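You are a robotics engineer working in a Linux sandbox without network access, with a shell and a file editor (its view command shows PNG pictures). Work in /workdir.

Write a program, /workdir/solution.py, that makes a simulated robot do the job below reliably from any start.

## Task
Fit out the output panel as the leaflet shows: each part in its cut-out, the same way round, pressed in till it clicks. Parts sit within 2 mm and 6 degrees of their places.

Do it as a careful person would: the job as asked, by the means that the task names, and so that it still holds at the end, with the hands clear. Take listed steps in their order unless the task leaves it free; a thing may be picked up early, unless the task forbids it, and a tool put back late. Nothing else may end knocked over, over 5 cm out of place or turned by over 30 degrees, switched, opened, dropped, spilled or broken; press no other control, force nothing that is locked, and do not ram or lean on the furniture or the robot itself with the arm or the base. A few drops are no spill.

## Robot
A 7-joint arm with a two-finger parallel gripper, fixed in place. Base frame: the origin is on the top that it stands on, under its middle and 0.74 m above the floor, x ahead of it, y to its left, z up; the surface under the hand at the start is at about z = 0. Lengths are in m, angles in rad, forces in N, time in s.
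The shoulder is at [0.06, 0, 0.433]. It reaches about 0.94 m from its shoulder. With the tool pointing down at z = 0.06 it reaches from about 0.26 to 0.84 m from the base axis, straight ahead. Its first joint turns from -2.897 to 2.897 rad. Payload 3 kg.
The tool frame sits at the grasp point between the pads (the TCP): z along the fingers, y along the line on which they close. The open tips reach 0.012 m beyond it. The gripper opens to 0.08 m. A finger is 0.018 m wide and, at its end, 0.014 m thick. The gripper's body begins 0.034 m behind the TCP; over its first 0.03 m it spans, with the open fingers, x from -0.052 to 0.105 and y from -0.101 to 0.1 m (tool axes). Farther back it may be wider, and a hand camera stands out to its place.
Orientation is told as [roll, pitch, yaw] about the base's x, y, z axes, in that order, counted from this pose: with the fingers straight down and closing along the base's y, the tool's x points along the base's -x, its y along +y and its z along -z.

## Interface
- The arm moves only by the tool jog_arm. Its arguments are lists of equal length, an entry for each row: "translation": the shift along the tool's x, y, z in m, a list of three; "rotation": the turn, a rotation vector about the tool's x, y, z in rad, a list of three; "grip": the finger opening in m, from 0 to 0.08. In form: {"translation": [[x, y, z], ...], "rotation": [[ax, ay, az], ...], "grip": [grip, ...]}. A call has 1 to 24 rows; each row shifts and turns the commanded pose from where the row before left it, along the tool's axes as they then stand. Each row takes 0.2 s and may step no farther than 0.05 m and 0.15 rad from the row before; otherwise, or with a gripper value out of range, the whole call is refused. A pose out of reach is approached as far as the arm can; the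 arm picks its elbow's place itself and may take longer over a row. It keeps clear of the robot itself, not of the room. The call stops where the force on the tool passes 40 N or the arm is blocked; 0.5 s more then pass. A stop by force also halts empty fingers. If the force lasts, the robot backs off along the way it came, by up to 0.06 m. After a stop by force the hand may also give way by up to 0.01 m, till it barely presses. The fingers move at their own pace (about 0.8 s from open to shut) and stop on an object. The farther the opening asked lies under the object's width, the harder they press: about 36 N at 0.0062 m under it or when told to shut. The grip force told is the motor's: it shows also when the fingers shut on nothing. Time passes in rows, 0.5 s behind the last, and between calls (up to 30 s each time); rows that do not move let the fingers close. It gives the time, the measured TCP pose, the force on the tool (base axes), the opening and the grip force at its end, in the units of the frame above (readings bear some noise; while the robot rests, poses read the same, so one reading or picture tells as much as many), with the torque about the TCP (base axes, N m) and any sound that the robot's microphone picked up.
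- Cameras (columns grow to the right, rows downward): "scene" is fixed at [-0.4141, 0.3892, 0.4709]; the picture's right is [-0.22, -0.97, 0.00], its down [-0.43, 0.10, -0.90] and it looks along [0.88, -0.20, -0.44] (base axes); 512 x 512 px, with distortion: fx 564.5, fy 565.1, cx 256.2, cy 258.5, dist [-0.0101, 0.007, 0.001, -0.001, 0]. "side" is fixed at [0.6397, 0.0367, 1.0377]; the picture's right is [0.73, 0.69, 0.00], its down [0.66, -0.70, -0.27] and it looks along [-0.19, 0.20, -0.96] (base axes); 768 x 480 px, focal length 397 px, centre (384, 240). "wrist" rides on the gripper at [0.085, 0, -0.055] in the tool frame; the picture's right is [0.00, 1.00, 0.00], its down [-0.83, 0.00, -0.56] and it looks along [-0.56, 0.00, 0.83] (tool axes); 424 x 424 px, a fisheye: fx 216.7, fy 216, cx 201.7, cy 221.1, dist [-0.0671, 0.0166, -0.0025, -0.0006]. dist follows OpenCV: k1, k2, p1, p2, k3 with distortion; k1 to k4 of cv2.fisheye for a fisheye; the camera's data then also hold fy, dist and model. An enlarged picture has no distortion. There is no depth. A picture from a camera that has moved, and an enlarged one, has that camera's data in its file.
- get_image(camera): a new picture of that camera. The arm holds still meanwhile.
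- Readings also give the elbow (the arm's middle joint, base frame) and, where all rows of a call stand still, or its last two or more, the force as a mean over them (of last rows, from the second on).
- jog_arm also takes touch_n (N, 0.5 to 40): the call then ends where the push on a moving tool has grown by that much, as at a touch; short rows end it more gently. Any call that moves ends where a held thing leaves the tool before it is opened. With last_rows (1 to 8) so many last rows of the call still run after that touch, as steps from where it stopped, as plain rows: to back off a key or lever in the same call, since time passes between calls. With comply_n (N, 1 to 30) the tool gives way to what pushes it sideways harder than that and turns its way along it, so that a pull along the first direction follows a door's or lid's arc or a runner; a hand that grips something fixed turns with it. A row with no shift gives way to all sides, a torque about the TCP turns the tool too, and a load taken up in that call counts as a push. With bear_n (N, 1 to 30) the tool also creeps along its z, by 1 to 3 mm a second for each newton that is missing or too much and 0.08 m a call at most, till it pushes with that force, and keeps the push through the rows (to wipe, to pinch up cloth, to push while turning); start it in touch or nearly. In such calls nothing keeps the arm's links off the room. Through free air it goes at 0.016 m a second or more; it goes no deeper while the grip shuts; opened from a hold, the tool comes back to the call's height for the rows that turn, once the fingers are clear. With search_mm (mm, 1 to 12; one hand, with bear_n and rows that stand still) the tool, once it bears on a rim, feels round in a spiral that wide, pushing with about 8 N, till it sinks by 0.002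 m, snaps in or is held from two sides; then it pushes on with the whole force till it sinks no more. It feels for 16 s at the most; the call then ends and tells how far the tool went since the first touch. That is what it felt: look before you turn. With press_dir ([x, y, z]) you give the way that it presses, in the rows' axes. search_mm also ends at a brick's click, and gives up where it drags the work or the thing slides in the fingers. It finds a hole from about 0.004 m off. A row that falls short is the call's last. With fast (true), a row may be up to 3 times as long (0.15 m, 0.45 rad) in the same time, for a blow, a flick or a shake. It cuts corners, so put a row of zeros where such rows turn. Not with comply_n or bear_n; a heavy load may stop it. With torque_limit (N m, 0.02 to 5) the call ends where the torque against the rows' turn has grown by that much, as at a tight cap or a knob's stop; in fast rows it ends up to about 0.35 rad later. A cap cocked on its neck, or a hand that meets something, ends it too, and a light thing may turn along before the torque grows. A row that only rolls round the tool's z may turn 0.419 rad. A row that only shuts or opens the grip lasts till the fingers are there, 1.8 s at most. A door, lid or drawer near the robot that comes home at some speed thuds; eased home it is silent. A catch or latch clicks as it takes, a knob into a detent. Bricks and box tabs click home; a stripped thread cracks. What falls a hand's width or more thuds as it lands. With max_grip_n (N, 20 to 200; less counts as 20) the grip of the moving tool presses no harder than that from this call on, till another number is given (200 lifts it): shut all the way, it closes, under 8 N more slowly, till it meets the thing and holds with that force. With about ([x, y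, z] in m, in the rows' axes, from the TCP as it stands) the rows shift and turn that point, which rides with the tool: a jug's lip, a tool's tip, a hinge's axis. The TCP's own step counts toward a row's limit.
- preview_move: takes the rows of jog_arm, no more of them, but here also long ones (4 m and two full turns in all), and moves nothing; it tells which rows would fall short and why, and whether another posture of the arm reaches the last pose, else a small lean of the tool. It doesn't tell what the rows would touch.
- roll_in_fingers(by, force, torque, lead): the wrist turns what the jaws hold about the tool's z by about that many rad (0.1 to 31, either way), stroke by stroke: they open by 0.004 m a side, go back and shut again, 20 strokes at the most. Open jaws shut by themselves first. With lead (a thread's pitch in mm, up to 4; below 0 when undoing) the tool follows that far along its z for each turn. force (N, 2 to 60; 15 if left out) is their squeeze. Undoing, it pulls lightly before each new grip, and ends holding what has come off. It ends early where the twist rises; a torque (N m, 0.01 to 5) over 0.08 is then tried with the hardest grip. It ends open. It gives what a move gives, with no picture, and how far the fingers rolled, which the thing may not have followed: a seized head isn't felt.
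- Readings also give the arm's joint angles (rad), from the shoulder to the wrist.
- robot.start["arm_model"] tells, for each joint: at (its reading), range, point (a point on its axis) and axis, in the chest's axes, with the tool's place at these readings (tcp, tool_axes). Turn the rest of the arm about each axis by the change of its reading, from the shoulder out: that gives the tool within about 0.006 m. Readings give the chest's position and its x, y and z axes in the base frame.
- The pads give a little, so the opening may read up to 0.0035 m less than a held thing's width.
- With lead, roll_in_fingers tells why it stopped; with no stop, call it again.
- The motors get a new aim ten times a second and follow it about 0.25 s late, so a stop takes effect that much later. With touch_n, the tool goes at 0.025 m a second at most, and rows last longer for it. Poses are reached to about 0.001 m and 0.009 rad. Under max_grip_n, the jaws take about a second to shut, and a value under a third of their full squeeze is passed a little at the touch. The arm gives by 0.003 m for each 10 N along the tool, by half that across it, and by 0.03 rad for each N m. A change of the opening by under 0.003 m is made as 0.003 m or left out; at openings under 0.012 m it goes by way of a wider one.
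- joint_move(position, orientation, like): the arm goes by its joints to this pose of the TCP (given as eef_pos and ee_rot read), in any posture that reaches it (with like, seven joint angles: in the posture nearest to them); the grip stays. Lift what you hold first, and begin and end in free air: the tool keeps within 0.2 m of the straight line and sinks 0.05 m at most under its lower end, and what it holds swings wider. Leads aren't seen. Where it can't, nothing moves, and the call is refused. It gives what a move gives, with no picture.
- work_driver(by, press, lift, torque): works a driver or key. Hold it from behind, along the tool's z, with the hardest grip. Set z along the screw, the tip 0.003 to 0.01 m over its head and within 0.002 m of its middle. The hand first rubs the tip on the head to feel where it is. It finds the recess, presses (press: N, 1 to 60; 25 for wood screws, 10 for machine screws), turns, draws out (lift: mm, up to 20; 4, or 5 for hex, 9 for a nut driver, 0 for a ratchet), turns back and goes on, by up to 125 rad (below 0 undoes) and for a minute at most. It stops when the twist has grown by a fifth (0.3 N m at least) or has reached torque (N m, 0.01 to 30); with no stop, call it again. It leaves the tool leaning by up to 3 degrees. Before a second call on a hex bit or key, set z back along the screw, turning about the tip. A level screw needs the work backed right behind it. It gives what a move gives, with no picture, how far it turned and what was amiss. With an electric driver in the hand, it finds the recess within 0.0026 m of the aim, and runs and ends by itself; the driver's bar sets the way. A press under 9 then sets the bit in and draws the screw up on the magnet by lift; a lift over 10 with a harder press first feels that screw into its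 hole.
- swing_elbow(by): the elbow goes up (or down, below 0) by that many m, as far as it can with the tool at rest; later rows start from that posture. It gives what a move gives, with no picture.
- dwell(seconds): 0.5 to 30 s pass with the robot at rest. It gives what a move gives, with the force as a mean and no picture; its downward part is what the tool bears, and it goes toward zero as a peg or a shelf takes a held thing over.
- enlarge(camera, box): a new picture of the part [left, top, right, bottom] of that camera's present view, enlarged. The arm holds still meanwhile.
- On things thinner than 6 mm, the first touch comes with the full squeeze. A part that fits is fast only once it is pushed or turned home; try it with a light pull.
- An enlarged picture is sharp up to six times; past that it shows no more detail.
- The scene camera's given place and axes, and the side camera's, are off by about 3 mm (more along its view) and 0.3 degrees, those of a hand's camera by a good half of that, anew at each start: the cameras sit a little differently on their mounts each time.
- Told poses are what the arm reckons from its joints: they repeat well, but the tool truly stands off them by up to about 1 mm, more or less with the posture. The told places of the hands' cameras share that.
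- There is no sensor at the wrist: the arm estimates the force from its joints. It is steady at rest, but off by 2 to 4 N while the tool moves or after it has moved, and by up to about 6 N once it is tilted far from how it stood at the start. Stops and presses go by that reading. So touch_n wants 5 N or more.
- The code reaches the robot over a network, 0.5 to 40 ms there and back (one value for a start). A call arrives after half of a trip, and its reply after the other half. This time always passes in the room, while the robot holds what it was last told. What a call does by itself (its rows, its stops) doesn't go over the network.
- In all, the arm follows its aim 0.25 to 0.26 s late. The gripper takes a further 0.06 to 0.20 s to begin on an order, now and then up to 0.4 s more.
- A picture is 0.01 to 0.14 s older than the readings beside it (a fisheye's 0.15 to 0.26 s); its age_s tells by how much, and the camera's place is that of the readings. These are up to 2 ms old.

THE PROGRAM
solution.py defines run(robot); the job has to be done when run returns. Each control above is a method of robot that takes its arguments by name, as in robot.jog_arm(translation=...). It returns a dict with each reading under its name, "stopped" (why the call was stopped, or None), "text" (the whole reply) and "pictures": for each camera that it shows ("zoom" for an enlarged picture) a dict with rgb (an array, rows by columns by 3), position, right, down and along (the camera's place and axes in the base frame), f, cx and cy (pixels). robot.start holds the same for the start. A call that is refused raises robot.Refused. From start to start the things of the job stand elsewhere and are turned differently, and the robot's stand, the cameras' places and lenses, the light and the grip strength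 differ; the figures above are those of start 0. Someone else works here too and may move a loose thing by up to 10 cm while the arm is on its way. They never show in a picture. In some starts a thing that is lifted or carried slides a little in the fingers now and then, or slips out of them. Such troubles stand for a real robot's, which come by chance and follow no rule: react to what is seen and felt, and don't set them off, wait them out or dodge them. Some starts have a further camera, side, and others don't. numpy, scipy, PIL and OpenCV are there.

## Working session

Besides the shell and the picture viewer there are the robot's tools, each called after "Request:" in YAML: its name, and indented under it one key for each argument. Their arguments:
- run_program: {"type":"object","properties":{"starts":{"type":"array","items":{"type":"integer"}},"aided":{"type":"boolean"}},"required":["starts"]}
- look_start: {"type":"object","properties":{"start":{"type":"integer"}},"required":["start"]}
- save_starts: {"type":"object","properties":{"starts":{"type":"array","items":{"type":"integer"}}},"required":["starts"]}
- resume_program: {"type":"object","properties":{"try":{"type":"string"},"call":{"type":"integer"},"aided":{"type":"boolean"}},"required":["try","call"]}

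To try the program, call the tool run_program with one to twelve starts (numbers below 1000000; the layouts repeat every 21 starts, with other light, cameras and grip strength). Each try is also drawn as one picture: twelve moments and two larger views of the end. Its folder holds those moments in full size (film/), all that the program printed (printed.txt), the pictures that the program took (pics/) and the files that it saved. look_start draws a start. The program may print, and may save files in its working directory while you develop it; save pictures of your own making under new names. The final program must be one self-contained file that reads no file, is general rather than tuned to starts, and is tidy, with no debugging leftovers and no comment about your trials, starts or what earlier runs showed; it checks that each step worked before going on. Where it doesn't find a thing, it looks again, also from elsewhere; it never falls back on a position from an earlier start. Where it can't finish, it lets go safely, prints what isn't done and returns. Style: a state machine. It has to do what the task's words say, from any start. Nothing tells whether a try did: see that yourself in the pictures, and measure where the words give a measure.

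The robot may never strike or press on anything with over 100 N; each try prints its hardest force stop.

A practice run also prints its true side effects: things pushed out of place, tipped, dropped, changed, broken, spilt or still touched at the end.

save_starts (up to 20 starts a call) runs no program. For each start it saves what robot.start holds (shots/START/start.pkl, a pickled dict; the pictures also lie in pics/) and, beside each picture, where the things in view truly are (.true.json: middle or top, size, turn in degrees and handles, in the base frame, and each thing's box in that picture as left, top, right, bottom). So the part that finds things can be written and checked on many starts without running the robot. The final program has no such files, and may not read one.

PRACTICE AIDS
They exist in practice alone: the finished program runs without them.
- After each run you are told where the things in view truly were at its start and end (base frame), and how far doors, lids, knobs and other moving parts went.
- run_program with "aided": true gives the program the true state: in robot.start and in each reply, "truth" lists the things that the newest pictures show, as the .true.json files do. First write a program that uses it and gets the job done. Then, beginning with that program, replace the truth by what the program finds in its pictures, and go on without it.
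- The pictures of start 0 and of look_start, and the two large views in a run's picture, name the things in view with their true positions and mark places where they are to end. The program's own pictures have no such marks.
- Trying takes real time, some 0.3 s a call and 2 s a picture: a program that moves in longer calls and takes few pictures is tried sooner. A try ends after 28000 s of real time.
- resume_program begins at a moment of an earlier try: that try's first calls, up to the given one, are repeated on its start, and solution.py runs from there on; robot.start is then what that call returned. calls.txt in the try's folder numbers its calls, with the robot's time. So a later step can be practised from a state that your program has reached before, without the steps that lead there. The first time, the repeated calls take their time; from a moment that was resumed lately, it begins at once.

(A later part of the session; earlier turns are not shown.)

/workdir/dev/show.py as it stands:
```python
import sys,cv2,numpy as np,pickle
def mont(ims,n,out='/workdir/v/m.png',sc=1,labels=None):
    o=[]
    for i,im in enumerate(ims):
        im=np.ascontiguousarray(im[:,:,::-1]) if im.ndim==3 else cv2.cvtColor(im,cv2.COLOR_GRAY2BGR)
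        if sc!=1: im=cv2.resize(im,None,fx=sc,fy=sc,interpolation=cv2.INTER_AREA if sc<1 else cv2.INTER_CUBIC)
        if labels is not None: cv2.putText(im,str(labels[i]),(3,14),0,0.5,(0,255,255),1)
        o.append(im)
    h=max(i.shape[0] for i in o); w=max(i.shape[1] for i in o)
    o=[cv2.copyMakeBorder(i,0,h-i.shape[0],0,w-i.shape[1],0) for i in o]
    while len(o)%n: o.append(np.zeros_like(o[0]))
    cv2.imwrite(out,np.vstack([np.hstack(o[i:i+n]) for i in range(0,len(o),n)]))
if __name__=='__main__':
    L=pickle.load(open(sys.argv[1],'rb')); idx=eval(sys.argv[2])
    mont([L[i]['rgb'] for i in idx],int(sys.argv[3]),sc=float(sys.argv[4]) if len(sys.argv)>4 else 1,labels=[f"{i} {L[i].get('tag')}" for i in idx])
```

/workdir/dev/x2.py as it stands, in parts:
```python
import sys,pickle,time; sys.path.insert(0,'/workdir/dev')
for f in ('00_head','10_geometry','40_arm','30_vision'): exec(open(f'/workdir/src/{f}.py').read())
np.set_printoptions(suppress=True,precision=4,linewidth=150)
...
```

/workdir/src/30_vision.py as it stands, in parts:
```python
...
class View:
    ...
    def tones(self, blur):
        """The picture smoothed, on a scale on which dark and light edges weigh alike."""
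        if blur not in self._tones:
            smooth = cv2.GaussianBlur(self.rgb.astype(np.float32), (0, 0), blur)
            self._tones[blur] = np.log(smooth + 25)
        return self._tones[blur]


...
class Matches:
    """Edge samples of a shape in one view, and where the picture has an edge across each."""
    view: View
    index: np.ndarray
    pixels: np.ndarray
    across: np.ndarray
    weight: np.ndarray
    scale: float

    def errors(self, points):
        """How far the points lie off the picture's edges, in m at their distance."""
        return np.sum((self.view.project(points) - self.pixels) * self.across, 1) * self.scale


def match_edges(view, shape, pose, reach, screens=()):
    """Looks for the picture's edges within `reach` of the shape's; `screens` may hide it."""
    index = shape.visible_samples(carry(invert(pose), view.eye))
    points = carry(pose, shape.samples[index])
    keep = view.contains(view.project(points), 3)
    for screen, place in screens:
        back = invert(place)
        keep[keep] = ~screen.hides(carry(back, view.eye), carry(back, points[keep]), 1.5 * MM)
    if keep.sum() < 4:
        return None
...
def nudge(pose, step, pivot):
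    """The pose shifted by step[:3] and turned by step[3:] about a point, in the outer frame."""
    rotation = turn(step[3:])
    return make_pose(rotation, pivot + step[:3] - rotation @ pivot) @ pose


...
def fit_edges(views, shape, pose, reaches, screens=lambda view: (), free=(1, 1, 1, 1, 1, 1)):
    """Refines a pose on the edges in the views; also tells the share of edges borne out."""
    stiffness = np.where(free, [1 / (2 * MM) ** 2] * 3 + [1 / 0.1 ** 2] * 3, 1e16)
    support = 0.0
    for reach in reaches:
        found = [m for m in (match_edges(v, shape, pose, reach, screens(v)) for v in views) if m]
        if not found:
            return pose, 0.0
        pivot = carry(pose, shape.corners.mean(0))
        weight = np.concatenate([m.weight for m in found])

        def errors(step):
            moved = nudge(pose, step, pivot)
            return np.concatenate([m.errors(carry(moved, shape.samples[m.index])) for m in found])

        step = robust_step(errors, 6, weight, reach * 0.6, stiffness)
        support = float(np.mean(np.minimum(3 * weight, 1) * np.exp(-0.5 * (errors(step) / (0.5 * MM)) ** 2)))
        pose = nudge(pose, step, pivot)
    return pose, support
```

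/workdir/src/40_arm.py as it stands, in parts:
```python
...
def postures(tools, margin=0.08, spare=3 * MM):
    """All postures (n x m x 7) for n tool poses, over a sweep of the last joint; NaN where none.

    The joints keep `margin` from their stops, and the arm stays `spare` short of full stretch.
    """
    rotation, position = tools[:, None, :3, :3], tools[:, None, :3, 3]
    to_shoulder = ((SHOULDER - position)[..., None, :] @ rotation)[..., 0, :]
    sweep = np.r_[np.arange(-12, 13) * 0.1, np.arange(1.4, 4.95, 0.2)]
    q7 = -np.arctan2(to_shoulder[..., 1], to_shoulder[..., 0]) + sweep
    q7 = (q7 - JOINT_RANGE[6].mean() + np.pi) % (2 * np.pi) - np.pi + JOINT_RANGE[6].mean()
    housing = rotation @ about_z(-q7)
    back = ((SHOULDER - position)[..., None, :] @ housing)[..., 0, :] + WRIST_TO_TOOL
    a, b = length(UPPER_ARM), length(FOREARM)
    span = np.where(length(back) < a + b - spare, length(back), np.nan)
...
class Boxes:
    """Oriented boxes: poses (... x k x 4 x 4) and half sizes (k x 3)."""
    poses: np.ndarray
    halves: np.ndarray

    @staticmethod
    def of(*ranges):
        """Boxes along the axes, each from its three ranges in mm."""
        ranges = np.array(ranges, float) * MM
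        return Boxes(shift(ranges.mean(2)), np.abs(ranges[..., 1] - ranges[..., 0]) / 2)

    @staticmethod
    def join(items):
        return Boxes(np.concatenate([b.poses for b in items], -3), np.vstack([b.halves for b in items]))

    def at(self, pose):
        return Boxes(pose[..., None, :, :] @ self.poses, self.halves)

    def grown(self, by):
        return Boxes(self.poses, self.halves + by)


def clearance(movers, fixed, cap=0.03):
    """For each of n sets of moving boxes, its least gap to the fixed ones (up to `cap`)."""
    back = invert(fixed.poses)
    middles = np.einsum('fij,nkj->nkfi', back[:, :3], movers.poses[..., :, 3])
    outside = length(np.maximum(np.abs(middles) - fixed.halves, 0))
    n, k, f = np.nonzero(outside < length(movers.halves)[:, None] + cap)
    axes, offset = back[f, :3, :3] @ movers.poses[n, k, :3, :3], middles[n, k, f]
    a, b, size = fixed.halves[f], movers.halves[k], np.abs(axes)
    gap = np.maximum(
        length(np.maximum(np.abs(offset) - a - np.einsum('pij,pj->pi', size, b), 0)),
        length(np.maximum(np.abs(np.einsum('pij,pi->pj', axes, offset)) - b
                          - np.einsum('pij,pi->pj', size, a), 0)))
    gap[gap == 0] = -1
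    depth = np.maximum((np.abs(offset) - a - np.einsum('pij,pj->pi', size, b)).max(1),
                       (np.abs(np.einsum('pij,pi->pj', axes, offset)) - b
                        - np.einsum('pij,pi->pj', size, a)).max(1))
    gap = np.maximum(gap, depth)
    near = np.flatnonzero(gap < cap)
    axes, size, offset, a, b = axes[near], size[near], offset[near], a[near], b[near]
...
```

View /workdir/v/m.png

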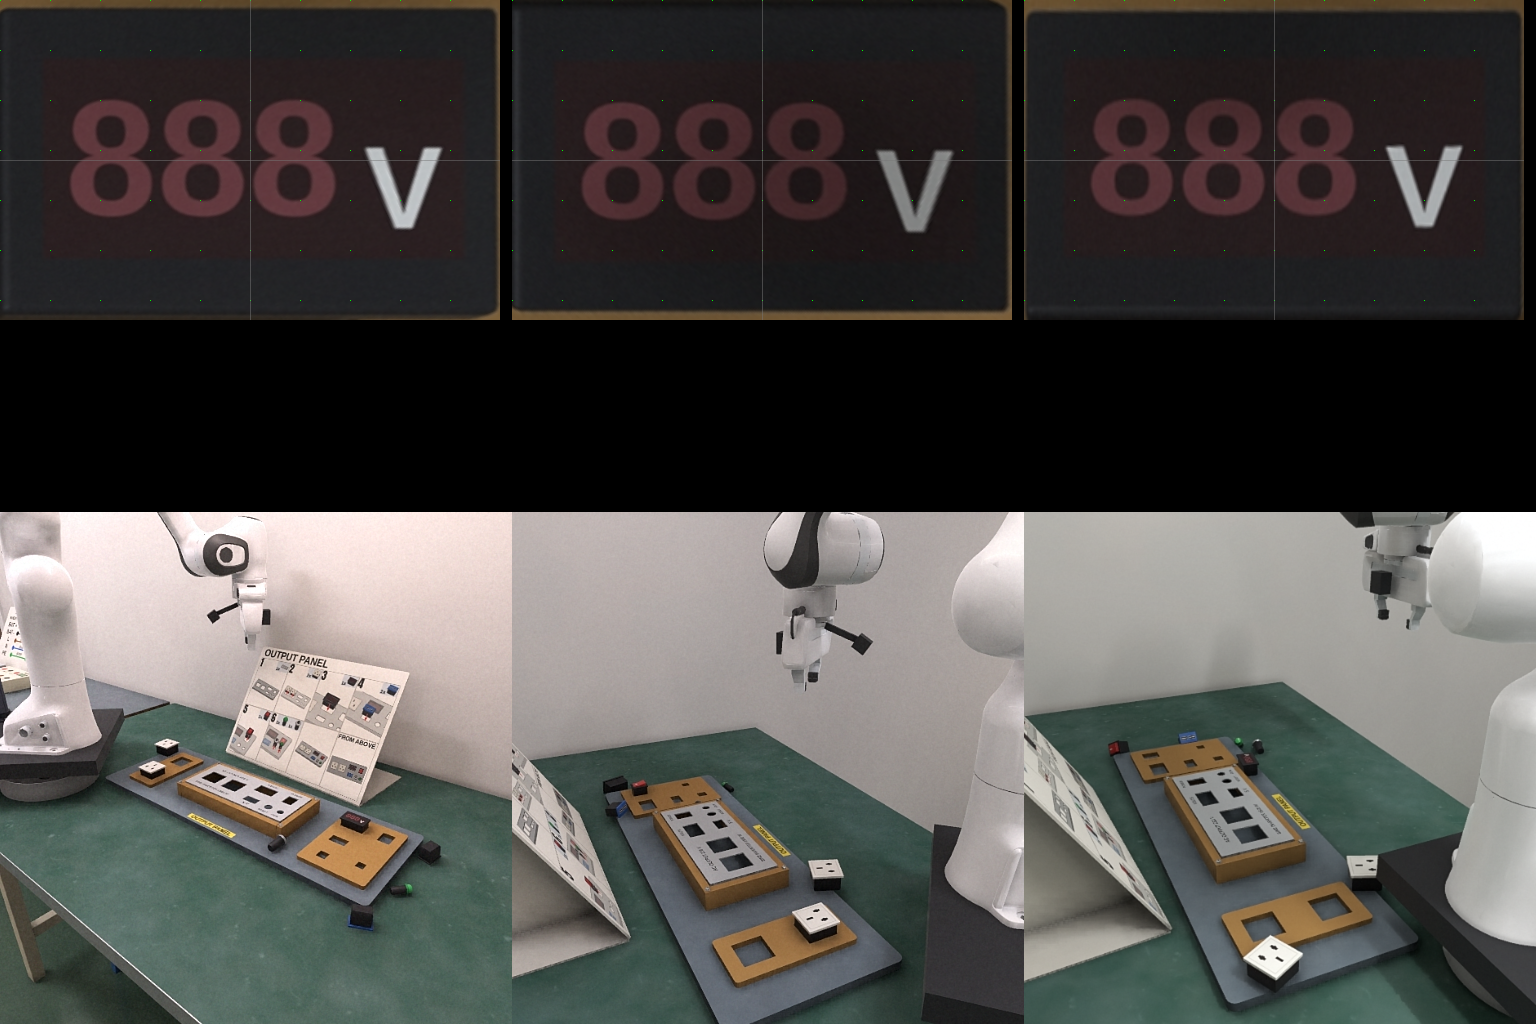

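```bash
cd /workdir && mkdir -p old && cp -r src old/src0 && sed -i 's#/workdir/src/#/workdir/old/src0/#' dev/*.py && rm src/* && 
cat > src/00_head.py <<'E'
"""Fits out the output panel: finds the spilled parts, stands each one up, sets it into its
cut-out in the leaflet's order and presses it home.

Lengths are in m unless a name or a table says mm.  Poses are 4 x 4 matrices.
"""
from dataclasses import dataclass, field
from functools import cached_property
from itertools import product

import cv2
import numpy as np
from scipy.spatial.transform import Rotation

MM = 1e-3
DEG = np.pi / 180
X, Y, Z = np.eye(3)
E
cat > src/10_geometry.py <<'E'
# ---------------------------------------------------------------------------------------------
# Poses
# ---------------------------------------------------------------------------------------------

def turn(vector):
    """Rotation matrix (or matrices) of a rotation vector."""
    vector = np.array(vector, float)
    return Rotation.from_rotvec(vector.reshape(-1, 3)).as_matrix().reshape(vector.shape + (3,))


def turn_vector(matrix):
    return Rotation.from_matrix(matrix).as_rotvec()


def about_y(angle):
    c, s, one, zero = np.cos(angle), np.sin(angle), np.ones_like(angle), np.zeros_like(angle)
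    return np.stack([c, zero, s, zero, one, zero, -s, zero, c], -1).reshape(np.shape(angle) + (3, 3))


def about_z(angle):
    c, s, one, zero = np.cos(angle), np.sin(angle), np.ones_like(angle), np.zeros_like(angle)
    return np.stack([c, -s, zero, s, c, zero, zero, zero, one], -1).reshape(np.shape(angle) + (3, 3))


def make_pose(rotation=np.eye(3), position=(0, 0, 0)):
    rotation, position = np.asarray(rotation, float), np.asarray(position, float)
    pose = np.zeros(np.broadcast_shapes(rotation.shape[:-2], position.shape[:-1]) + (4, 4))
    pose[..., :3, :3], pose[..., :3, 3], pose[..., 3, 3] = rotation, position, 1
    return pose


def shift(position):
    return make_pose(position=position)


def raised(pose, height):
    return shift(np.multiply.outer(height, Z)) @ pose


def invert(pose):
    back = np.swapaxes(pose[..., :3, :3], -1, -2)
    return make_pose(back, -(back @ pose[..., :3, 3:])[..., 0])


def carry(pose, points):
    """Points given in the frame of a pose, expressed in the frame that the pose is given in."""
    points = np.asarray(points, float)
    if pose.ndim == 2:
        return points @ pose[:3, :3].T + pose[:3, 3]
    offset = pose[..., :3, 3] if points.ndim == 1 else pose[..., None, :3, 3]
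    return points @ np.swapaxes(pose[..., :3, :3], -1, -2) + offset


def nudge(pose, step, pivot):
    """The pose shifted by step[:3] and turned by step[3:] about a point, in the outer frame."""
    rotation = turn(step[..., 3:])
    return make_pose(rotation, pivot + step[..., :3] - (rotation @ pivot[..., None])[..., 0]) @ pose


def length(vector):
    return np.linalg.norm(vector, axis=-1)


def unit(vector):
    vector = np.asarray(vector, float)
    return vector / np.maximum(length(vector), 1e-12)[..., None]


def angle_between(a, b):
    return np.arccos(np.clip(np.sum(unit(a) * unit(b), -1), -1, 1))


def pose_gap(a, b):
    """Distance and angle between two poses."""
    return length(a[:3, 3] - b[:3, 3]), length(turn_vector(a[:3, :3].T @ b[:3, :3]))


def sphere_points(count):
    index = np.arange(count) + 0.5
    height, azimuth = 1 - 2 * index / count, index * np.pi * (1 + 5 ** 0.5)
    radius = np.sqrt(1 - height ** 2)
    return np.c_[radius * np.cos(azimuth), radius * np.sin(azimuth), height]


def grid(*axes):
    """Every combination of the values on the axes, one to a row."""
    return np.stack(np.meshgrid(*axes, indexing='ij'), -1).reshape(-1, len(axes))
E
cat > src/15_shapes.py <<'E'
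# ---------------------------------------------------------------------------------------------
# Shapes for seeing, boxes for keeping clear
# ---------------------------------------------------------------------------------------------

def rectangle(width, depth, z, x=0.0, y=0.0):
    """Corners in m, counter-clockwise, from measures in mm; z may hold one height per corner."""
    corners = np.array([[-1, -1], [1, -1], [1, 1], [-1, 1]]) * [width / 2, depth / 2] + [x, y]
    return np.c_[corners, np.broadcast_to(z, 4)] * MM


def circle(diameter, z, x=0.0, y=0.0, sides=24):
    """Corners in m, counter-clockwise, from measures in mm."""
    a = np.arange(sides) * 2 * np.pi / sides
    return np.c_[x + diameter / 2 * np.cos(a), y + diameter / 2 * np.sin(a), np.full(sides, z)] * MM


def outline(size, z, inset=0.0, x=0.0, y=0.0):
    """A circle for a size of one number, a rectangle for one of two."""
    return (circle if len(size) == 1 else rectangle)(*(s - 2 * inset for s in size), z, x, y)


def ring_normal(ring):
    return unit(np.cross(ring[1] - ring[0], ring[2] - ring[1]))


@dataclass
class Edges:
    """Straight edges with the normals of the two faces that meet in each.

    An edge shows as an outline where just one face is turned to the camera; a crease also shows
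    where both are.
    """
    start: np.ndarray
    end: np.ndarray
    face_a: np.ndarray
    face_b: np.ndarray
    crease: np.ndarray

    @staticmethod
    def join(items):
        return Edges(*(np.concatenate([getattr(e, name) for e in items])
                       for name in ('start', 'end', 'face_a', 'face_b', 'crease')))

    @staticmethod
    def loop(ring, face_a, face_b, crease):
        return Edges(ring, np.roll(ring, -1, 0), np.broadcast_to(face_a, ring.shape),
                     np.broadcast_to(face_b, ring.shape), np.full(len(ring), crease))

    @staticmethod
    def printed(ring):
        """The border of a flat mark on a face."""
        return Edges.loop(ring, ring_normal(ring), ring_normal(ring), True)

    @staticmethod
    def opening(ring, depth):
        """The upper and lower rim of a cut-out in a level sheet."""
        wall = unit(np.cross(Z, np.roll(ring, -1, 0) - ring))
        return Edges.join([Edges.loop(ring, Z, wall, False),
                           Edges.loop(ring - depth * Z, -Z, wall, False)])


class Block:
    """A convex solid through a stack of rings, all of one material."""

    def __init__(self, material, *rings):
        self.material = material
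        rings = np.array(rings)
        self.corners = rings.reshape(-1, 3)
        low, high = rings[:-1], rings[1:]
        sides = unit(np.cross(np.roll(high, -1, 1) - low, high - np.roll(low, -1, 1)))
        bottom, top = -ring_normal(rings[0]), ring_normal(rings[-1])
        self.normals = np.vstack([bottom, sides.reshape(-1, 3), top])
        self.offsets = (self.normals @ self.corners.T).max(1)
        bands = [bottom, *sides, top]
        edges = [Edges.loop(ring, bands[i], bands[i + 1], False) for i, ring in enumerate(rings)]
        edges += [Edges(a, b, side, np.roll(side, 1, 0), np.zeros(len(a), bool))
                  for a, b, side in zip(low, high, sides)]
        self.edges = Edges.join(edges)
        self.edges.crease = angle_between(self.edges.face_a, self.edges.face_b) > 58 * DEG

    def cast(self, origin, directions, inset=0.0):
        """Ray parameter at which rays enter the block (inf for a miss), and the face entered."""
        slope = self.normals @ directions.T
        slope[np.abs(slope) < 1e-12] = 1e-12
        t = (self.offsets - inset - origin @ self.normals.T).reshape(-1, len(self.offsets)).T / slope
        entering = np.where(slope < 0, t, -np.inf)
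        enter, leave = entering.max(0), np.where(slope > 0, t, np.inf).min(0)
        return np.where((enter < leave) & (leave > 0), enter, np.inf), entering.argmax(0)


def box_block(material, x, y, z):
    """A block from its ranges along the three axes, in mm."""
    size, middle = (x[1] - x[0], y[1] - y[0]), ((x[0] + x[1]) / 2, (y[0] + y[1]) / 2)
    return Block(material, rectangle(*size, z[0], *middle), rectangle(*size, z[1], *middle))


class Shape:
    """Blocks with flat marks on them: what a thing looks like, in its own frame."""

    def __init__(self, blocks, marks=(), edges=None, spacing=1.2 * MM):
        self.blocks, self.marks = blocks, marks
        self.corners = np.vstack([b.corners for b in blocks])
        self.middle = (self.corners.min(0) + self.corners.max(0)) / 2
        self.radius = length(self.corners - self.middle).max()
        if edges is None:
            edges = [b.edges for b in blocks] + [Edges.printed(ring) for _, ring in marks]
        self.edges = Edges.join(edges)
        spans = self.edges.end - self.edges.start
        counts = np.round(length(spans) / spacing).astype(int)
        self.sample_edge = np.repeat(np.arange(len(counts)), counts)
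        share = np.concatenate([(np.arange(n) + 0.5) / max(n, 1) for n in counts])
        self.samples = self.edges.start[self.sample_edge] + spans[self.sample_edge] * share[:, None]
        self.tangents = unit(spans[self.sample_edge])

    def cast(self, origin, directions):
        """Distance to the first hit along unit rays, the material there and the normal there."""
        depth = np.full(len(directions), np.inf)
        material = np.full(len(directions), UNKNOWN)
        normal = np.zeros((len(directions), 3))
        near = np.flatnonzero(length(np.cross(self.middle - origin, directions)) < self.radius)
        origins = origin if origin.ndim == 1 else origin[near]
        for block in self.blocks:
            t, face = block.cast(origins, directions[near])
            nearer = t < depth[near]
            hit = near[nearer]
            depth[hit], material[hit], normal[hit] = t[nearer], block.material, block.normals[face[nearer]]
        points = origin + directions * np.minimum(depth, 10)[:, None]
        for mark, ring in self.marks:
            up = ring_normal(ring)
            level = np.flatnonzero(np.abs((points - ring[0]) @ up) < 0.5 * MM)
            inward = np.cross(up, np.roll(ring, -1, 0) - ring)
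            material[level[(points[level] @ inward.T > np.sum(ring * inward, 1)).all(1)]] = mark
        return depth, material, normal

    def hides(self, eye, points, slack=0.3 * MM):
        """Which points the shape hides from an eye, all in the shape's frame."""
        rays, distance = unit(points - eye), length(points - eye)
        hidden = np.zeros(len(points), bool)
        near = np.flatnonzero(length(np.cross(self.middle - eye, rays)) < self.radius)
        for block in self.blocks if len(near) else ():
            hidden[near] |= block.cast(eye, rays[near], 0.05 * MM)[0] < distance[near] - slack
        return hidden

    def visible_samples(self, eye):
        """Indices of the edge samples that an eye sees, in the shape's frame."""
        sight = unit(eye - self.samples)
        facing_a = np.sum(self.edges.face_a[self.sample_edge] * sight, 1)
        facing_b = np.sum(self.edges.face_b[self.sample_edge] * sight, 1)
        border = (facing_a > 0) != (facing_b > 0)
        crease = self.edges.crease[self.sample_edge] & (np.minimum(facing_a, facing_b) > 0.15)
        index = np.flatnonzero((border | crease) & (np.abs(np.sum(self.tangents * sight, 1)) < 0.95))
        return index[~self.hides(eye, self.samples[index])]


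@dataclass
class Boxes:
    """Oriented boxes: poses (... x k x 4 x 4) and half sizes (k x 3)."""
    poses: np.ndarray
    halves: np.ndarray

    @staticmethod
    def of(*ranges):
        """Boxes along the axes, each from its three ranges in mm."""
        ranges = np.array(ranges, float) * MM
        return Boxes(shift(ranges.mean(2)), np.abs(ranges[..., 1] - ranges[..., 0]) / 2)

    @staticmethod
    def around(blocks):
        return Boxes.of(*(np.c_[b.corners.min(0), b.corners.max(0)] / MM for b in blocks))

    @staticmethod
    def join(items):
        return Boxes(np.concatenate([b.poses for b in items], -3), np.vstack([b.halves for b in items]))

    def at(self, pose):
        return Boxes(pose[..., None, :, :] @ self.poses, self.halves)

    def grown(self, by):
        return Boxes(self.poses, self.halves + by)

    def as_screen(self):
        """The boxes as a shape that only blocks the view."""
        rings = [(carry(pose, rectangle(2 * x, 2 * y, -z)), carry(pose, rectangle(2 * x, 2 * y, z)))
                 for pose, (x, y, z) in zip(self.poses, self.halves / MM)]
        return Shape([Block(UNKNOWN, *pair) for pair in rings], spacing=10.0)


def clearance(movers, fixed, cap=0.02):
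    """For each of n sets of moving boxes, its least gap to the fixed ones (up to `cap`)."""
    back = invert(fixed.poses)
    middles = np.einsum('fij,nkj->nkfi', back[:, :3], movers.poses[..., :, 3], optimize=True)
    outside = length(np.maximum(np.abs(middles) - fixed.halves, 0))
    n, k, f = np.nonzero(outside < length(movers.halves)[:, None] + cap)
    axes, offset = back[f, :3, :3] @ movers.poses[n, k, :3, :3], middles[n, k, f]
    a, b, size = fixed.halves[f], movers.halves[k], np.abs(axes)
    gap = np.full(len(n), -np.inf)
    for apart in (np.abs(offset) - a - np.einsum('pij,pj->pi', size, b),
                  np.abs(np.einsum('pij,pi->pj', axes, offset)) - b - np.einsum('pij,pi->pj', size, a)):
        gap = np.maximum(gap, length(np.maximum(apart, 0)) + np.minimum(apart.max(1), 0))
    near = np.flatnonzero(gap < cap)
    axes, size, offset, a, b = axes[near], size[near], offset[near], a[near], b[near]
    for i, j, k in ((0, 1, 2), (1, 2, 0), (2, 0, 1)):
        reach = (a[:, j, None] * size[:, k] + a[:, k, None] * size[:, j]
                 + np.roll(b, -1, 1) * np.roll(size[:, i], -2, 1)
                 + np.roll(b, -2, 1) * np.roll(size[:, i], -1, 1))
        apart = np.abs(offset[:, k, None] * axes[:, j] - offset[:, j, None] * axes[:, k]) - reach
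        norm = np.sqrt(np.maximum(1 - axes[:, i] ** 2, 0))
        gap[near] = np.maximum(gap[near], np.where(norm > 0.02, apart / np.maximum(norm, 0.02), -1).max(1))
    least = np.full(len(movers.poses), cap)
    np.minimum.at(least, n, gap)
    return least
E
cat > src/20_things.py <<'E'
# ---------------------------------------------------------------------------------------------
# The parts and the bench.  A part's frame lies in the middle of its foot with z through its face;
# fitted, it has the pallet's axes: x from the outlets to the switch, y towards the leaflet.
# ---------------------------------------------------------------------------------------------

BLACK, WHITE, RED, BLUE, GREEN, METAL, DISPLAY, TABLE, PALLET, TRAY, PANEL, UNKNOWN = range(12)
PART_MATERIALS = 7
CHAMFER, CHAMFER_HEIGHT = 1.5, 3.0      # mm, at the foot of every part
PANEL_TOP = 48.0                        # mm


class Kind:
    """A type of part: a black body under a flange, both round or both square.  Measures in mm.

    `turns` is the number of ways in which it fits its cut-out; where it matters which, `cue` is
    the material of the marks that tell.  `press_gap` is the opening at which the fingertips bear
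    on the flange and spare what stands on it.
    """

    def __init__(self, name, body, neck, flange, face, material, tops=(), marks=(),
                 turns=1, cue=None, press_gap=0.0):
        self.name, self.body, self.neck, self.flange, self.face = name, body, neck, flange, face
        self.turns, self.cue, self.press_gap = turns, cue, press_gap
        self.round = len(body) == 1
        trunk = Block(BLACK, outline(body, 0, CHAMFER), outline(body, CHAMFER_HEIGHT), outline(body, neck))
        collar = Block(material, outline(flange, neck, 0.5), outline(flange, neck + 0.5),
                       outline(flange, face - 0.5), outline(flange, face, 0.5))
        self.shape = Shape([trunk, collar, *tops], marks)
        self.boxes = Boxes.around(self.shape.blocks)
        self.height = self.shape.corners[:, 2].max() / MM


OUTLET = Kind('mains outlet', (40, 40), 24, (46, 46), 28, WHITE, turns=4, cue=BLACK,
              marks=[(BLACK, rectangle(3, 9, 28, 0, 9)),
                     (BLACK, circle(5.8, 28, -10, -7, 12)), (BLACK, circle(5.8, 28, 10, -7, 12))])
METER = Kind('volt meter', (45, 26), 22.5, (50, 31), 25.7, BLACK, turns=2, cue=WHITE,
             marks=[(DISPLAY, rectangle(42, 20, 25.7)),
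                    (WHITE, np.array([[14.5, -6.9, 25.7], [16.1, -6.9, 25.7], [13.3, 1.3, 25.7], [11.6, 1.3, 25.7]]) * MM),
                    (WHITE, np.array([[14.7, -6.9, 25.7], [16.3, -6.9, 25.7], [19.2, 1.3, 25.7], [17.5, 1.3, 25.7]]) * MM)])
MODULE = Kind('charging module', (31, 17), 26, (36, 22), 29.3, BLUE, turns=2,
              marks=[(METAL, rectangle(13.7, 6.4, 29.3, x)) for x in (-7.5, 7.5)])
ROCKER = Kind('rocker switch', (22, 28), 24, (26, 32), 27, BLACK, turns=2, cue=WHITE, press_gap=21,
              tops=[Block(RED, rectangle(18, 12, 27, 0, -6), rectangle(18, 12, (33, 33, 29, 29), 0, -6)),
                    Block(RED, rectangle(18, 12, 27, 0, 6), rectangle(18, 12, 29, 0, 6))],
              marks=[(WHITE, rectangle(1.6, 6, 29, 0, 6.6))])
LAMP = Kind('pilot lamp', (13,), 24, (17,), 27, GREEN,
            tops=[Block(GREEN, circle(13.3, 27), circle(13.25, 30.3), circle(11, 33.2), circle(6, 34))])
BREAKER = Kind('reset breaker', (16,), 28, (22,), 32, METAL, press_gap=13,
               tops=[Block(BLACK, circle(9.5, 32), circle(9.5, 38.3), circle(8.1, 39))])


@dataclass(frozen=True)
class Slot:
    """A cut-out, its place on the pallet in mm and the kind of part that belongs in it."""
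    kind: Kind
    x: float
    y: float

    def rim(self, grown=0.0):
        return outline(self.kind.body, PANEL_TOP, -0.25 - grown, self.x, self.y)

    @property
    def seat(self):
        """The pose of the fitted part on the pallet."""
        return shift(np.array([self.x, self.y, PANEL_TOP - self.kind.neck]) * MM)


SLOTS = [Slot(OUTLET, -90, -2), Slot(OUTLET, -32, -2), Slot(METER, 36, 22), Slot(MODULE, 36, -26),
         Slot(ROCKER, 98, 20), Slot(LAMP, 109, -27), Slot(BREAKER, 80, -27)]    # the leaflet's order

POCKETS = [rectangle(42, 42, 22, -250, 45), rectangle(42, 42, 22, -250, -45), rectangle(47, 28, 22, 225, 55),
           rectangle(33, 19, 22, 225, -5), rectangle(18, 18, 22, 225, -60), rectangle(24, 30, 22, 290, 55),
           rectangle(15, 15, 22, 292, -45)]
TABLE_TOP = box_block(TABLE, (-680, 680), (-390, 390), (-200, 0))
PALLET_BLOCKS = [box_block(PALLET, (-340, 340), (-120, 120), (0, 14)),
                 box_block(TRAY, (-290, -210), (-85, 85), (14, 22)),
                 box_block(TRAY, (190, 322), (-90, 90), (14, 22)),
                 box_block(TRAY, (-140, 140), (-66, 66), (14, 45))]
SHEET = box_block(PANEL, (-128, 128), (-54, 54), (44, PANEL_TOP))
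FIXTURE = Shape([TABLE_TOP, *PALLET_BLOCKS, SHEET],
                marks=[(PALLET, ring) for ring in POCKETS] + [(UNKNOWN, slot.rim(1)) for slot in SLOTS],
                edges=[block.edges for block in (*PALLET_BLOCKS, SHEET)], spacing=6 * MM)
CUT_OUTS = Shape([SHEET], edges=[Edges.opening(slot.rim(), 2 * MM) for slot in SLOTS], spacing=1.5 * MM)
FIXTURE_BOXES = Boxes.join([Boxes.around([*PALLET_BLOCKS, SHEET]),
                            Boxes.of(((-1500, 1500), (-1500, 1500), (-200, 0)),     # table
                                     ((-1500, 1500), (380, 600), (0, 1500)),        # wall behind
                                     ((660, 900), (-1500, 1500), (0, 1500)))])      # wall beside

# The leaflet's frame lies in the middle of its lower edge; the board leans back over its foot.
LEAFLET_LEAN = make_pose(turn(54 * DEG * X))
LEAFLET_FACE = carry(LEAFLET_LEAN, rectangle(420, 326, 0, 0, 163))
LEAFLET = Shape([Block(UNKNOWN, rectangle(420, 192, 0, 0, 96), LEAFLET_FACE + 0.1 * MM * Z)],
                edges=[Edges.printed(LEAFLET_FACE + 0.3 * MM * Z)], spacing=6 * MM)
LEAFLET_BOXES = Boxes.join([Boxes.of(((-214, 214), (0, 330), (-10, 4))).at(LEAFLET_LEAN),
                            Boxes.of(((-214, 214), (0, 196), (0, 5)))])


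def ground_map():
    """Heights of the table, the pallet and what is fixed to it, on a 1 mm raster."""
    heights = np.zeros((800, 1400), np.float32)
    for ring in [block.corners[4:] for block in (*PALLET_BLOCKS, SHEET)] + [p - 8 * MM * Z for p in POCKETS]:
        corners = np.round(ring[:, :2] / MM + (700, 400)).astype(np.int32)
        cv2.fillConvexPoly(heights, corners, float(ring[0, 2]))
    return heights


GROUND = ground_map()
LOW_GROUND = cv2.erode(GROUND, np.ones((5, 5)))


def ground_height(points, heights=GROUND):
    """Height of the ground under points in the pallet's frame."""
    return heights[np.clip(points[..., 1] / MM + 400.5, 0, 799).astype(int),
                   np.clip(points[..., 0] / MM + 700.5, 0, 1399).astype(int)]
E
cat > src/30_kinematics.py <<'E'
# ---------------------------------------------------------------------------------------------
# The arm's kinematics and bulk
# ---------------------------------------------------------------------------------------------

SHOULDER = np.array([0.06, 0, 0.433])
UPPER_ARM = np.array([0.0825, 0, 0.316])
FOREARM = np.array([-0.0825, 0, 0.384])
WRIST_TO_TOOL = np.array([-0.088, 0, 0.207])
JOINT_RANGE = np.array([[-2.862, 2.862], [-1.727, 1.727], [-2.862, 2.862], [0.105, 3.036],
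                        [-2.862, 2.862], [-0.575, 3.124], [-3.647, 2.076]])
TOOL_DOWN = np.diag([-1.0, 1, -1])
CAMERA_SLANT = 0.5975
CAMERA_IN_TOOL = make_pose(about_y(-CAMERA_SLANT) @ about_z(np.pi / 2), [0.0847, -0.0007, -0.0549])
FULL_OPENING = 0.08
FINGERTIP = 0.012

HAND_BOXES = Boxes.join([
    Boxes.of(((-20, 20), (-104, 104), (-104, -34)),       # body
             ((-53, -20), (-17, 17), (-94, -43)),         # box at the back
             ((-46, 46), (-46, 46), (-156, -98)),         # flange
             ((-27, 27), (-112, 112), (-146, -98)),       # grip and cable
             ((20, 90), (-6, 6), (-104, -72))),           # camera stalk
    Boxes.of(((-14, 14), (-14, 14), (-27, 1))).at(CAMERA_IN_TOOL)])
HOUSING_BOXES = Boxes.of(((-132, -44), (-46, 46), (-82, 51)), ((-60, 48), (-56, 56), (-50, 50)))
FOREARM_BOXES = Boxes.of(((-50, 50), (20, 130), (-170, 52)), ((-58, 58), (-58, 110), (-400, -170)),
                         ((20, 145), (-115, 115), (-445, -325)))
STAND_BOXES = Boxes.of(((-200, 150), (-130, 220), (69, 100)),         # plate
                       ((-115, 115), (-115, 115), (0, 70)),           # pedestal
                       ((-100, 133), (-90, 90), (100, 240)),          # foot of the arm
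                       ((-10, 130), (-70, 70), (240, 360)),           # first link
                       ((-45, 165), (-105, 105), (360, 500)),         # shoulder
                       ((-205, -115), (125, 215), (100, 1200)))       # post


def finger_boxes(opening):
    """Both fingers at an opening, in the tool's frame."""
    g = opening / MM / 2
    parts = [((-6.5, 6.5), (g, g + 14), (0, 12)), ((-9, 9), (g, g + 14), (-7, 9.5)),
             ((-9.5, 9.5), (g + 5, g + 21), (-16, -7)), ((-10.5, 10.5), (g + 10, g + 26), (-34, -16))]
    return Boxes.of(*parts, *[(x, (-y[1], -y[0]), z) for x, y, z in parts])


def link_poses(joints):
    """Poses of the forearm (at the wrist), the wrist housing and the tool."""
    q = np.moveaxis(np.asarray(joints, float), -1, 0)
    upper = about_z(q[0]) @ about_y(q[1]) @ about_z(q[2])
    lower = upper @ about_y(q[3])
    wrist = SHOULDER + upper @ UPPER_ARM + lower @ FOREARM
    forearm = lower @ about_z(q[4])
    housing = forearm @ about_y(q[5])
    tool = make_pose(housing @ about_z(q[6]), wrist + housing @ WRIST_TO_TOOL)
    return make_pose(forearm, wrist), make_pose(housing, wrist), tool


def tool_pose(joints):
    return link_poses(joints)[2]


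def arm_boxes(joints):
    forearm, housing, _ = link_poses(joints)
    return Boxes.join([FOREARM_BOXES.at(forearm), HOUSING_BOXES.at(housing)])


def postures(tools, margin=0.1, spare=3 * MM):
    """All postures (n x m x 7) for n tool poses, over a sweep of the last joint; NaN where none.

    The joints keep `margin` from their stops, and the arm stays `spare` short of full stretch.
    """
    rotation, position = tools[:, None, :3, :3], tools[:, None, :3, 3]
    to_shoulder = ((SHOULDER - position)[..., None, :] @ rotation)[..., 0, :]
    sweep = np.r_[np.arange(-12, 13) * 0.1, np.arange(1.4, 4.95, 0.2)]
    q7 = -np.arctan2(to_shoulder[..., 1], to_shoulder[..., 0]) + sweep
    q7 = (q7 - JOINT_RANGE[6].mean() + np.pi) % (2 * np.pi) - np.pi + JOINT_RANGE[6].mean()
    housing = rotation @ about_z(-q7)
    back = ((SHOULDER - position)[..., None, :] @ housing)[..., 0, :] + WRIST_TO_TOOL
    a, b = length(UPPER_ARM), length(FOREARM)
    span = np.where(length(back) < a + b - spare, length(back), np.nan)
    with np.errstate(invalid='ignore'):
        q4 = np.arccos((span ** 2 - a * a - b * b) / (2 * a * b)) + angle_between(UPPER_ARM, FOREARM)
        seen = -about_y(-q4) @ UPPER_ARM - FOREARM
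        lean = np.arcsin(-back[..., 1] / seen[..., 0])
    found = []
    for q5 in (lean, np.where(lean > 0, np.pi, -np.pi) - lean):
        q6 = np.arctan2(np.cos(q5) * seen[..., 0], seen[..., 2]) - np.arctan2(back[..., 0], back[..., 2])
        q6 = (q6 + np.pi / 2) % (2 * np.pi) - np.pi / 2
        upper = housing @ about_y(-q6) @ about_z(-q5) @ about_y(-q4)
        sign = np.where(upper[..., 2, 0] > 0, -1.0, 1.0)
        q1 = np.arctan2(sign * upper[..., 1, 2], sign * upper[..., 0, 2])
        q2 = sign * np.arccos(np.clip(upper[..., 2, 2], -1, 1))
        q3 = np.arctan2(sign * upper[..., 2, 1], -sign * upper[..., 2, 0])
        found.append(np.stack([q1, q2, q3, q4, q5, q6, q7], -1))
    found = np.concatenate(found, 1)
    inside = ((found > JOINT_RANGE[:, 0] + margin) & (found < JOINT_RANGE[:, 1] - margin)).all(-1)
    return np.where(inside[..., None], found, np.nan)


def awkwardness(joints):
    """How far a posture is from elbow up with every joint well inside its range."""
    room = np.minimum(joints - JOINT_RANGE[:, 0], JOINT_RANGE[:, 1] - joints)
    return (0.6 * joints[..., 2] ** 2 + 0.15 * joints[..., 4] ** 2
            + 3 * np.sum(np.maximum(0.4 - room, 0) ** 2, -1))


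def best_postures(tools, near=None):
    """For each tool pose the easiest posture, or that closest to `near`, and its cost (or inf)."""
    options = postures(tools)
    cost = awkwardness(options)
    if near is not None:
        cost = cost + 4 * np.sum((options - np.reshape(near, (-1, 1, 7))) ** 2, -1)
    cost = np.nan_to_num(cost, nan=np.inf)
    best = cost.argmin(1)
    rows = np.arange(len(tools))
    return np.nan_to_num(options[rows, best]), cost[rows, best]
E
cat > src/40_vision.py <<'E'
# ---------------------------------------------------------------------------------------------
# Pictures, and fitting shapes to their edges
# ---------------------------------------------------------------------------------------------

class View:
    """A picture of the hand's camera; `mount` corrects the camera's told place."""

    def __init__(self, picture, mount, opening):
        self.rgb, self.opening = picture['rgb'], opening
        axes = np.array([picture['right'], picture['down'], picture['along']], float).T
        self.told = make_pose(Rotation.from_matrix(axes).as_matrix(), picture['position'])
        self.pose = self.told @ mount
        self.tool = self.told @ invert(CAMERA_IN_TOOL)
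        self.focal = np.array([picture['f'], picture.get('fy', picture['f'])], float)
        self.middle = np.array([picture['cx'], picture['cy']]) - 0.5
        self.fisheye = picture['dist'] if picture.get('model') == 'fisheye' else None
        self.size = np.array(self.rgb.shape[1::-1])
        self._tones = {}

    @property
    def eye(self):
        return self.pose[:3, 3]

    @cached_property
    def hand(self):
        """The hand as a shape that blocks the view, and its pose."""
        body = Boxes(HAND_BOXES.poses[:2], HAND_BOXES.halves[:2])
        return Boxes.join([body, finger_boxes(self.opening)]).grown(1.2 * MM).as_screen(), self.tool

    def project(self, points):
        local = (points - self.eye) @ self.pose[:3, :3]
        if self.fisheye is None:
            plane = local[..., :2] / np.maximum(local[..., 2:], 1e-4)
        else:
            angle = np.arctan2(length(local[..., :2]), local[..., 2])
            bent = angle * (1 + sum(k * angle ** (2 * i + 2) for i, k in enumerate(self.fisheye)))
            plane = unit(local[..., :2]) * bent[..., None]
        return plane * self.focal + self.middle

    def rays(self, pixels):
        """Unit rays through pixels of an enlarged picture."""
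        plane = (pixels - self.middle) / self.focal
        return unit(np.c_[plane, np.ones(len(plane))] @ self.pose[:3, :3].T)

    def contains(self, pixels, border=0.0):
        return ((pixels >= border) & (pixels <= self.size - 1 - border)).all(-1)

    def shows(self, points, screens=(), slack=1.5 * MM):
        """Which points lie in the picture, hidden neither by the hand nor by the screens."""
        shown = self.contains(self.project(points), 3)
        for screen, place in (self.hand, *screens):
            back = invert(place)
            shown[shown] = ~screen.hides(carry(back, self.eye), carry(back, points[shown]), slack)
        return shown

    def pixel_size(self, points):
        return float(np.mean((points - self.eye) @ self.pose[:3, 2]) / self.focal[0])

    def tones(self, blur):
        """The picture smoothed, on a scale on which dark and light edges weigh alike."""
        if blur not in self._tones:
            smooth = cv2.GaussianBlur(self.rgb.astype(np.float32), (0, 0), blur)
            self._tones[blur] = np.log(smooth + 20)
        return self._tones[blur]


def sample(image, pixels):
    """Values of an image at pixels (any leading axes)."""
    flat = pixels.reshape(len(pixels), -1, 2).astype(np.float32)
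    values = cv2.remap(image, flat, None, cv2.INTER_LINEAR, borderMode=cv2.BORDER_REPLICATE)
    return values.reshape(pixels.shape[:-1] + image.shape[2:])


@dataclass
class Matches:
    """Edge samples of a shape in one view, and where the picture has an edge across each."""
    view: View
    samples: np.ndarray
    pixels: np.ndarray
    across: np.ndarray
    weight: np.ndarray
    scale: float

    def errors(self, pose):
        """How far the samples lie off the picture's edges, in m at their distance."""
        off = self.view.project(carry(pose, self.samples)) - self.pixels
        return np.sum(off * self.across, 1) * self.scale


def match_edges(view, shape, pose, reach, screens):
    """Looks for the picture's edges within `reach` of the shape's; `screens` may hide it."""
    index = shape.visible_samples(carry(invert(pose), view.eye))
    index = index[view.shows(carry(pose, shape.samples[index]), screens)]
    if len(index) < 4:
        return None
    points = carry(pose, shape.samples[index])
    pixels = view.project(points)
    along = unit(view.project(points + 0.1 * MM * shape.tangents[index] @ pose[:3, :3].T) - pixels)
    across = along[:, ::-1] * [1, -1]
    scale = view.pixel_size(points)
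    radius = max(reach / scale, 2.0)
    step = 1.0 if radius < 14 else 2.0
    offsets = np.arange(-np.ceil(radius / step) - 2, np.ceil(radius / step) + 3) * step
    strip = (pixels[:, None, None] + across[:, None, None] * offsets[:, None, None]
             + along[:, None, None] * np.array([-2.5, 0, 2.5])[:, None])
    profile = sample(view.tones(step), strip).mean(2)
    slope = length(profile[:, 2:] - profile[:, :-2])
    before, here, after = slope[:, :-2], slope[:, 1:-1], slope[:, 2:]
    offsets = offsets[2:-2]
    floor = np.clip(3 * np.percentile(slope, 25), 0.02, 0.06)
    strength = np.clip((here - floor) / (here + 2 * floor), 0, 1) * ((here >= before) & (here > after))
    best = (strength * np.exp(-0.5 * (offsets / (0.7 * radius)) ** 2)).argmax(1)
    rows = np.arange(len(best))
    before, here, after = before[rows, best], here[rows, best], after[rows, best]
    fine = np.clip(0.5 * (before - after) / np.minimum(before - 2 * here + after, -1e-6), -0.5, 0.5)
    found = pixels + across * (offsets[best] + fine * step)[:, None]
    return Matches(view, shape.samples[index], found, across, strength[rows, best], scale)


def match_views(views, shape, pose, reach, screens):
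    return [m for m in (match_edges(view, shape, pose, reach, screens) for view in views) if m]


def robust_step(errors, weight, spread, stiffness, pull=0.0):
    """One reweighted Gauss-Newton step for a function of a few small numbers."""
    count = len(stiffness)
    base = errors(np.zeros(count))
    jacobian = np.array([(errors(e) - base) / 1e-5 for e in np.eye(count) * 1e-5]).T
    step = np.zeros(count)
    for _ in range(4):
        w = weight / (1 + ((base + jacobian @ step) / spread) ** 2) ** 2 / spread ** 2
        normal = jacobian.T @ (jacobian * w[:, None]) + np.diag(stiffness)
        step = -np.linalg.solve(normal, jacobian.T @ (w * base) + stiffness * pull)
    return step


def edge_support(found, errors):
    """The share of a shape's visible edges that the pictures bear out."""
    weight = np.concatenate([m.weight for m in found])
    tolerance = np.concatenate([np.full(len(m.weight), max(0.4 * MM, m.scale)) for m in found])
    return float(np.mean(np.minimum(3 * weight, 1) * np.exp(-0.5 * (errors / tolerance) ** 2)))


def fit_edges(views, shape, pose, reaches_mm, screens=(), free=(1, 1, 1, 1, 1, 1)):
    """Refines a pose on the edges in the views; also tells the share of edges borne out."""
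    stiffness = np.where(free, [1 / (2 * MM) ** 2] * 3 + [1 / 0.1 ** 2] * 3, 1e16)
    support = 0.0
    for reach in np.array(reaches_mm) * MM:
        found = match_views(views, shape, pose, reach, screens)
        if not found:
            return pose, 0.0
        pivot = carry(pose, shape.middle)

        def errors(step):
            moved = nudge(pose, step, pivot)
            return np.concatenate([m.errors(moved) for m in found])

        step = robust_step(errors, np.concatenate([m.weight for m in found]), reach * 0.6, stiffness)
        support = edge_support(found, errors(step))
        pose = nudge(pose, step, pivot)
    return pose, support


def calibrate(views, pallet, screens=()):
    """The pallet's pose and the camera's mount, from pictures of the cut-outs from all sides."""
    mount, support = np.eye(4), 0.0
    spreads = np.array([9 * MM, 9 * MM, 1 * MM, 0.002, 0.002, 0.1] + [2 * MM] * 3 + [0.004] * 3)
    for reach in np.array([5, 4, 3, 2, 1, 0.7, 0.5]) * MM:
        for view in views:
            view.pose = view.told @ mount
        found = match_views(views, CUT_OUTS, pallet, reach, screens)
        if not found:
            return pallet, mount, 0.0

        def stepped(step):
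            return nudge(pallet, step[:6], pallet[:3, 3]), mount @ make_pose(turn(step[9:]), step[6:9])

        def errors(step):
            moved, remounted = stepped(step)
            for view in views:
                view.pose = view.told @ remounted
            return np.concatenate([m.errors(moved) for m in found])

        pull = np.r_[0, 0, pallet[2, 3], np.cross(Z, pallet[:3, 2]), mount[:3, 3], turn_vector(mount[:3, :3])]
        step = robust_step(errors, 0.02 * np.concatenate([m.weight for m in found]), reach * 0.5,
                           1 / spreads ** 2, pull)
        support = edge_support(found, errors(step))
        pallet, mount = stepped(step)
    return pallet, mount, support


def find_pallet(view):
    """Where the orange trays and the light panel are in a picture, and how well they show."""
    cell, count = 5 * MM, 360
    axis = (np.arange(count) - count // 2) * cell
    blue, green, red = cv2.split(view.tones(0.7)[..., ::-1])
    orange = np.clip((red - blue) / 0.4, 0, 1) * np.clip((green - blue) / 0.15, 0, 1)
    light = np.clip((np.minimum(red, blue) - np.median(green)) / 0.3, 0, 1)
    layers = []
    for image, height, inside in ((orange, 22 * MM, np.isclose(GROUND, 22 * MM)),
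                                  (light, PANEL_TOP * MM, np.isclose(GROUND, PANEL_TOP * MM))):
        pixels = view.project(grid(axis, axis, [height])[:, [1, 0, 2]]).reshape(count, count, 2)
        inside = cv2.resize(inside.astype(np.float32), None, fx=MM / cell, fy=MM / cell, interpolation=cv2.INTER_AREA)
        around = cv2.dilate(inside, np.ones((9, 9))) - inside
        template = inside / inside.sum() - around / around.sum()
        layers.append((np.pad(sample(image, pixels) * view.contains(pixels), 75), template))
    best = (-np.inf, None)
    for yaw in np.arange(0, 360, 2.0):
        warp = cv2.getRotationMatrix2D((139.5, 79.5), -yaw, 1) + [[0, 0, 75 - 139.5], [0, 0, 75 - 79.5]]
        score = sum(cv2.matchTemplate(plan, cv2.warpAffine(template, warp, (151, 151)), cv2.TM_CCORR)
                    for plan, template in layers) / 2
        row, column = np.unravel_index(score.argmax(), score.shape)
        if score[row, column] > best[0]:
            best = (score[row, column], make_pose(about_z(yaw * DEG), [axis[column], axis[row], 0]))
    return best[1], best[0]


def find_leaflet(views, pallet):
    """The pose of the leaflet, a light board behind the pallet, and the share of edges seen."""
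    options = grid(np.arange(-260, 261, 12) * MM, np.arange(120, 301, 8) * MM, np.arange(-15, 16, 3) * DEG)
    poses = pallet @ make_pose(about_z(options[:, 2]), np.c_[options[:, :2], np.zeros(len(options))])
    along, up = np.linspace(-0.19, 0.19, 9), np.linspace(0.02, 0.2, 5)
    inner, outer = (carry(LEAFLET_LEAN, np.vstack([grid(along, [gap], [0]), grid([gap - 0.21, 0.21 - gap], up, [0])]))
                    for gap in (0.008, -0.008))
    score = np.zeros(len(poses))
    for view in views:
        light = cv2.GaussianBlur(view.tones(1.0).min(2), (0, 0), 1.5)
        inside, outside = (view.project(carry(poses, points)) for points in (inner, outer))
        step = np.clip(sample(light, inside) - sample(light, outside), -0.6, 0.6)
        score += np.sum(step * (view.contains(inside) & view.contains(outside)), 1)
    return fit_edges(views, LEAFLET, poses[score.argmax()], (10, 7, 5, 4), free=(1, 1, 0, 0, 0, 1))
E
cat > dev/lib.py <<'E'
import sys,glob,pickle,time,json,os
sys.path.insert(0,'/workdir/dev')
from show import mont
for _f in sorted(glob.glob('/workdir/src/*.py')): exec(compile(open(_f).read(),_f,'exec'))
np.set_printoptions(suppress=True,precision=3,linewidth=170)
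def draw(v,items,im=None,gamma=0.7):
    if im is None: im=(255*(v.rgb/255.)**gamma).astype(np.uint8)
    for sh,pose,col in items:
        idx=sh.visible_samples(carry(invert(pose),v.eye)); u=v.project(carry(pose,sh.samples[idx])); u=np.round(u[v.contains(u,1)]).astype(int)
        im[u[:,1],u[:,0]]=col
        if sh.radius>0.1: im[u[:,1]+1,u[:,0]]=col; im[u[:,1],u[:,0]+1]=col
    return im
def truth(s):
    d={}
    for f in glob.glob(f'/workdir/shots/{s}/pics/*.true.json'):
        for t in json.load(open(f))['things']: d[(t['name'],tuple(t['centre']))]=t
    return list(d.values())
def tpose(t,z=0): return make_pose(about_z(t['yaw']*DEG),[*t['centre'][:2],z])
E
cat > dev/t5.py <<'E'
from lib import *
rng=np.random.default_rng(0)
# clearance vs brute force
from scipy.optimize import minimize
errs=[]
for i in range(200):
    A=Boxes(make_pose(turn(rng.normal(size=3)),rng.normal(size=3)*0.02)[None,None],rng.uniform(0.003,0.03,(1,3)))
    B=Boxes(make_pose(turn(rng.normal(size=3)),rng.normal(size=3)*0.02)[None],rng.uniform(0.003,0.03,(1,3)))
    c=clearance(A,B,0.1)[0]
    f=lambda x:np.sum((carry(A.poses[0,0],x[:3]*A.halves[0])-carry(B.poses[0],x[3:]*B.halves[0]))**2)*1e4
    d=np.sqrt(minimize(f,np.zeros(6),bounds=[(-1,1)]*6,tol=1e-12).fun/1e4); errs.append((c,d))
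e=np.array(errs)*1e3; print('over',(np.maximum(e[:,0],0)-e[:,1]).max(),'under',(np.maximum(e[:,0],0)-e[:,1]).min(),((e[:,0]<=0)!=(e[:,1]<0.01)).sum())
for s in range(0,21):
    d=pickle.load(open(f'shots/{s}/start.pkl','rb')); v=View(d['pictures']['wrist'],np.eye(4),0.08)
    t=time.time(); p,sc=find_pallet(v); T=truth(s); tp=tpose([t for t in T if t['name']=='output panel pallet'][0])
    p2,sup=fit_edges([v],FIXTURE,p,(10,7,5,4),free=(1,1,0,0,0,1))
    print(s,round(sc,2),np.array(pose_gap(p,tp))*[1e3,57],round(sup,2),np.array(pose_gap(p2,tp))*[1e3,57],round(time.time()-t,1))
E
python3 dev/t5.py
```

```text
over 3.197442310920451e-14 under -3.8499034862204162 0
0 0.71 [5. 0.] 0.8 [4.142 0.14 ] 0.5
1 0.72 [0. 0.] 0.88 [1.635 0.006] 0.4Traceback (most recent call last):
  File "/workdir/dev/t5.py", line 15, in <module>
    t=time.time(); p,sc=find_pallet(v); T=truth(s); tp=tpose([t for t in T if t['name']=='output panel pallet'][0])
                                                             ~~~~~~~~~~~~~~~~~~~~~~~~~~~~~~~~~~~~~~~~~~~~~~~~~~^^^
IndexError: list index out of range
```

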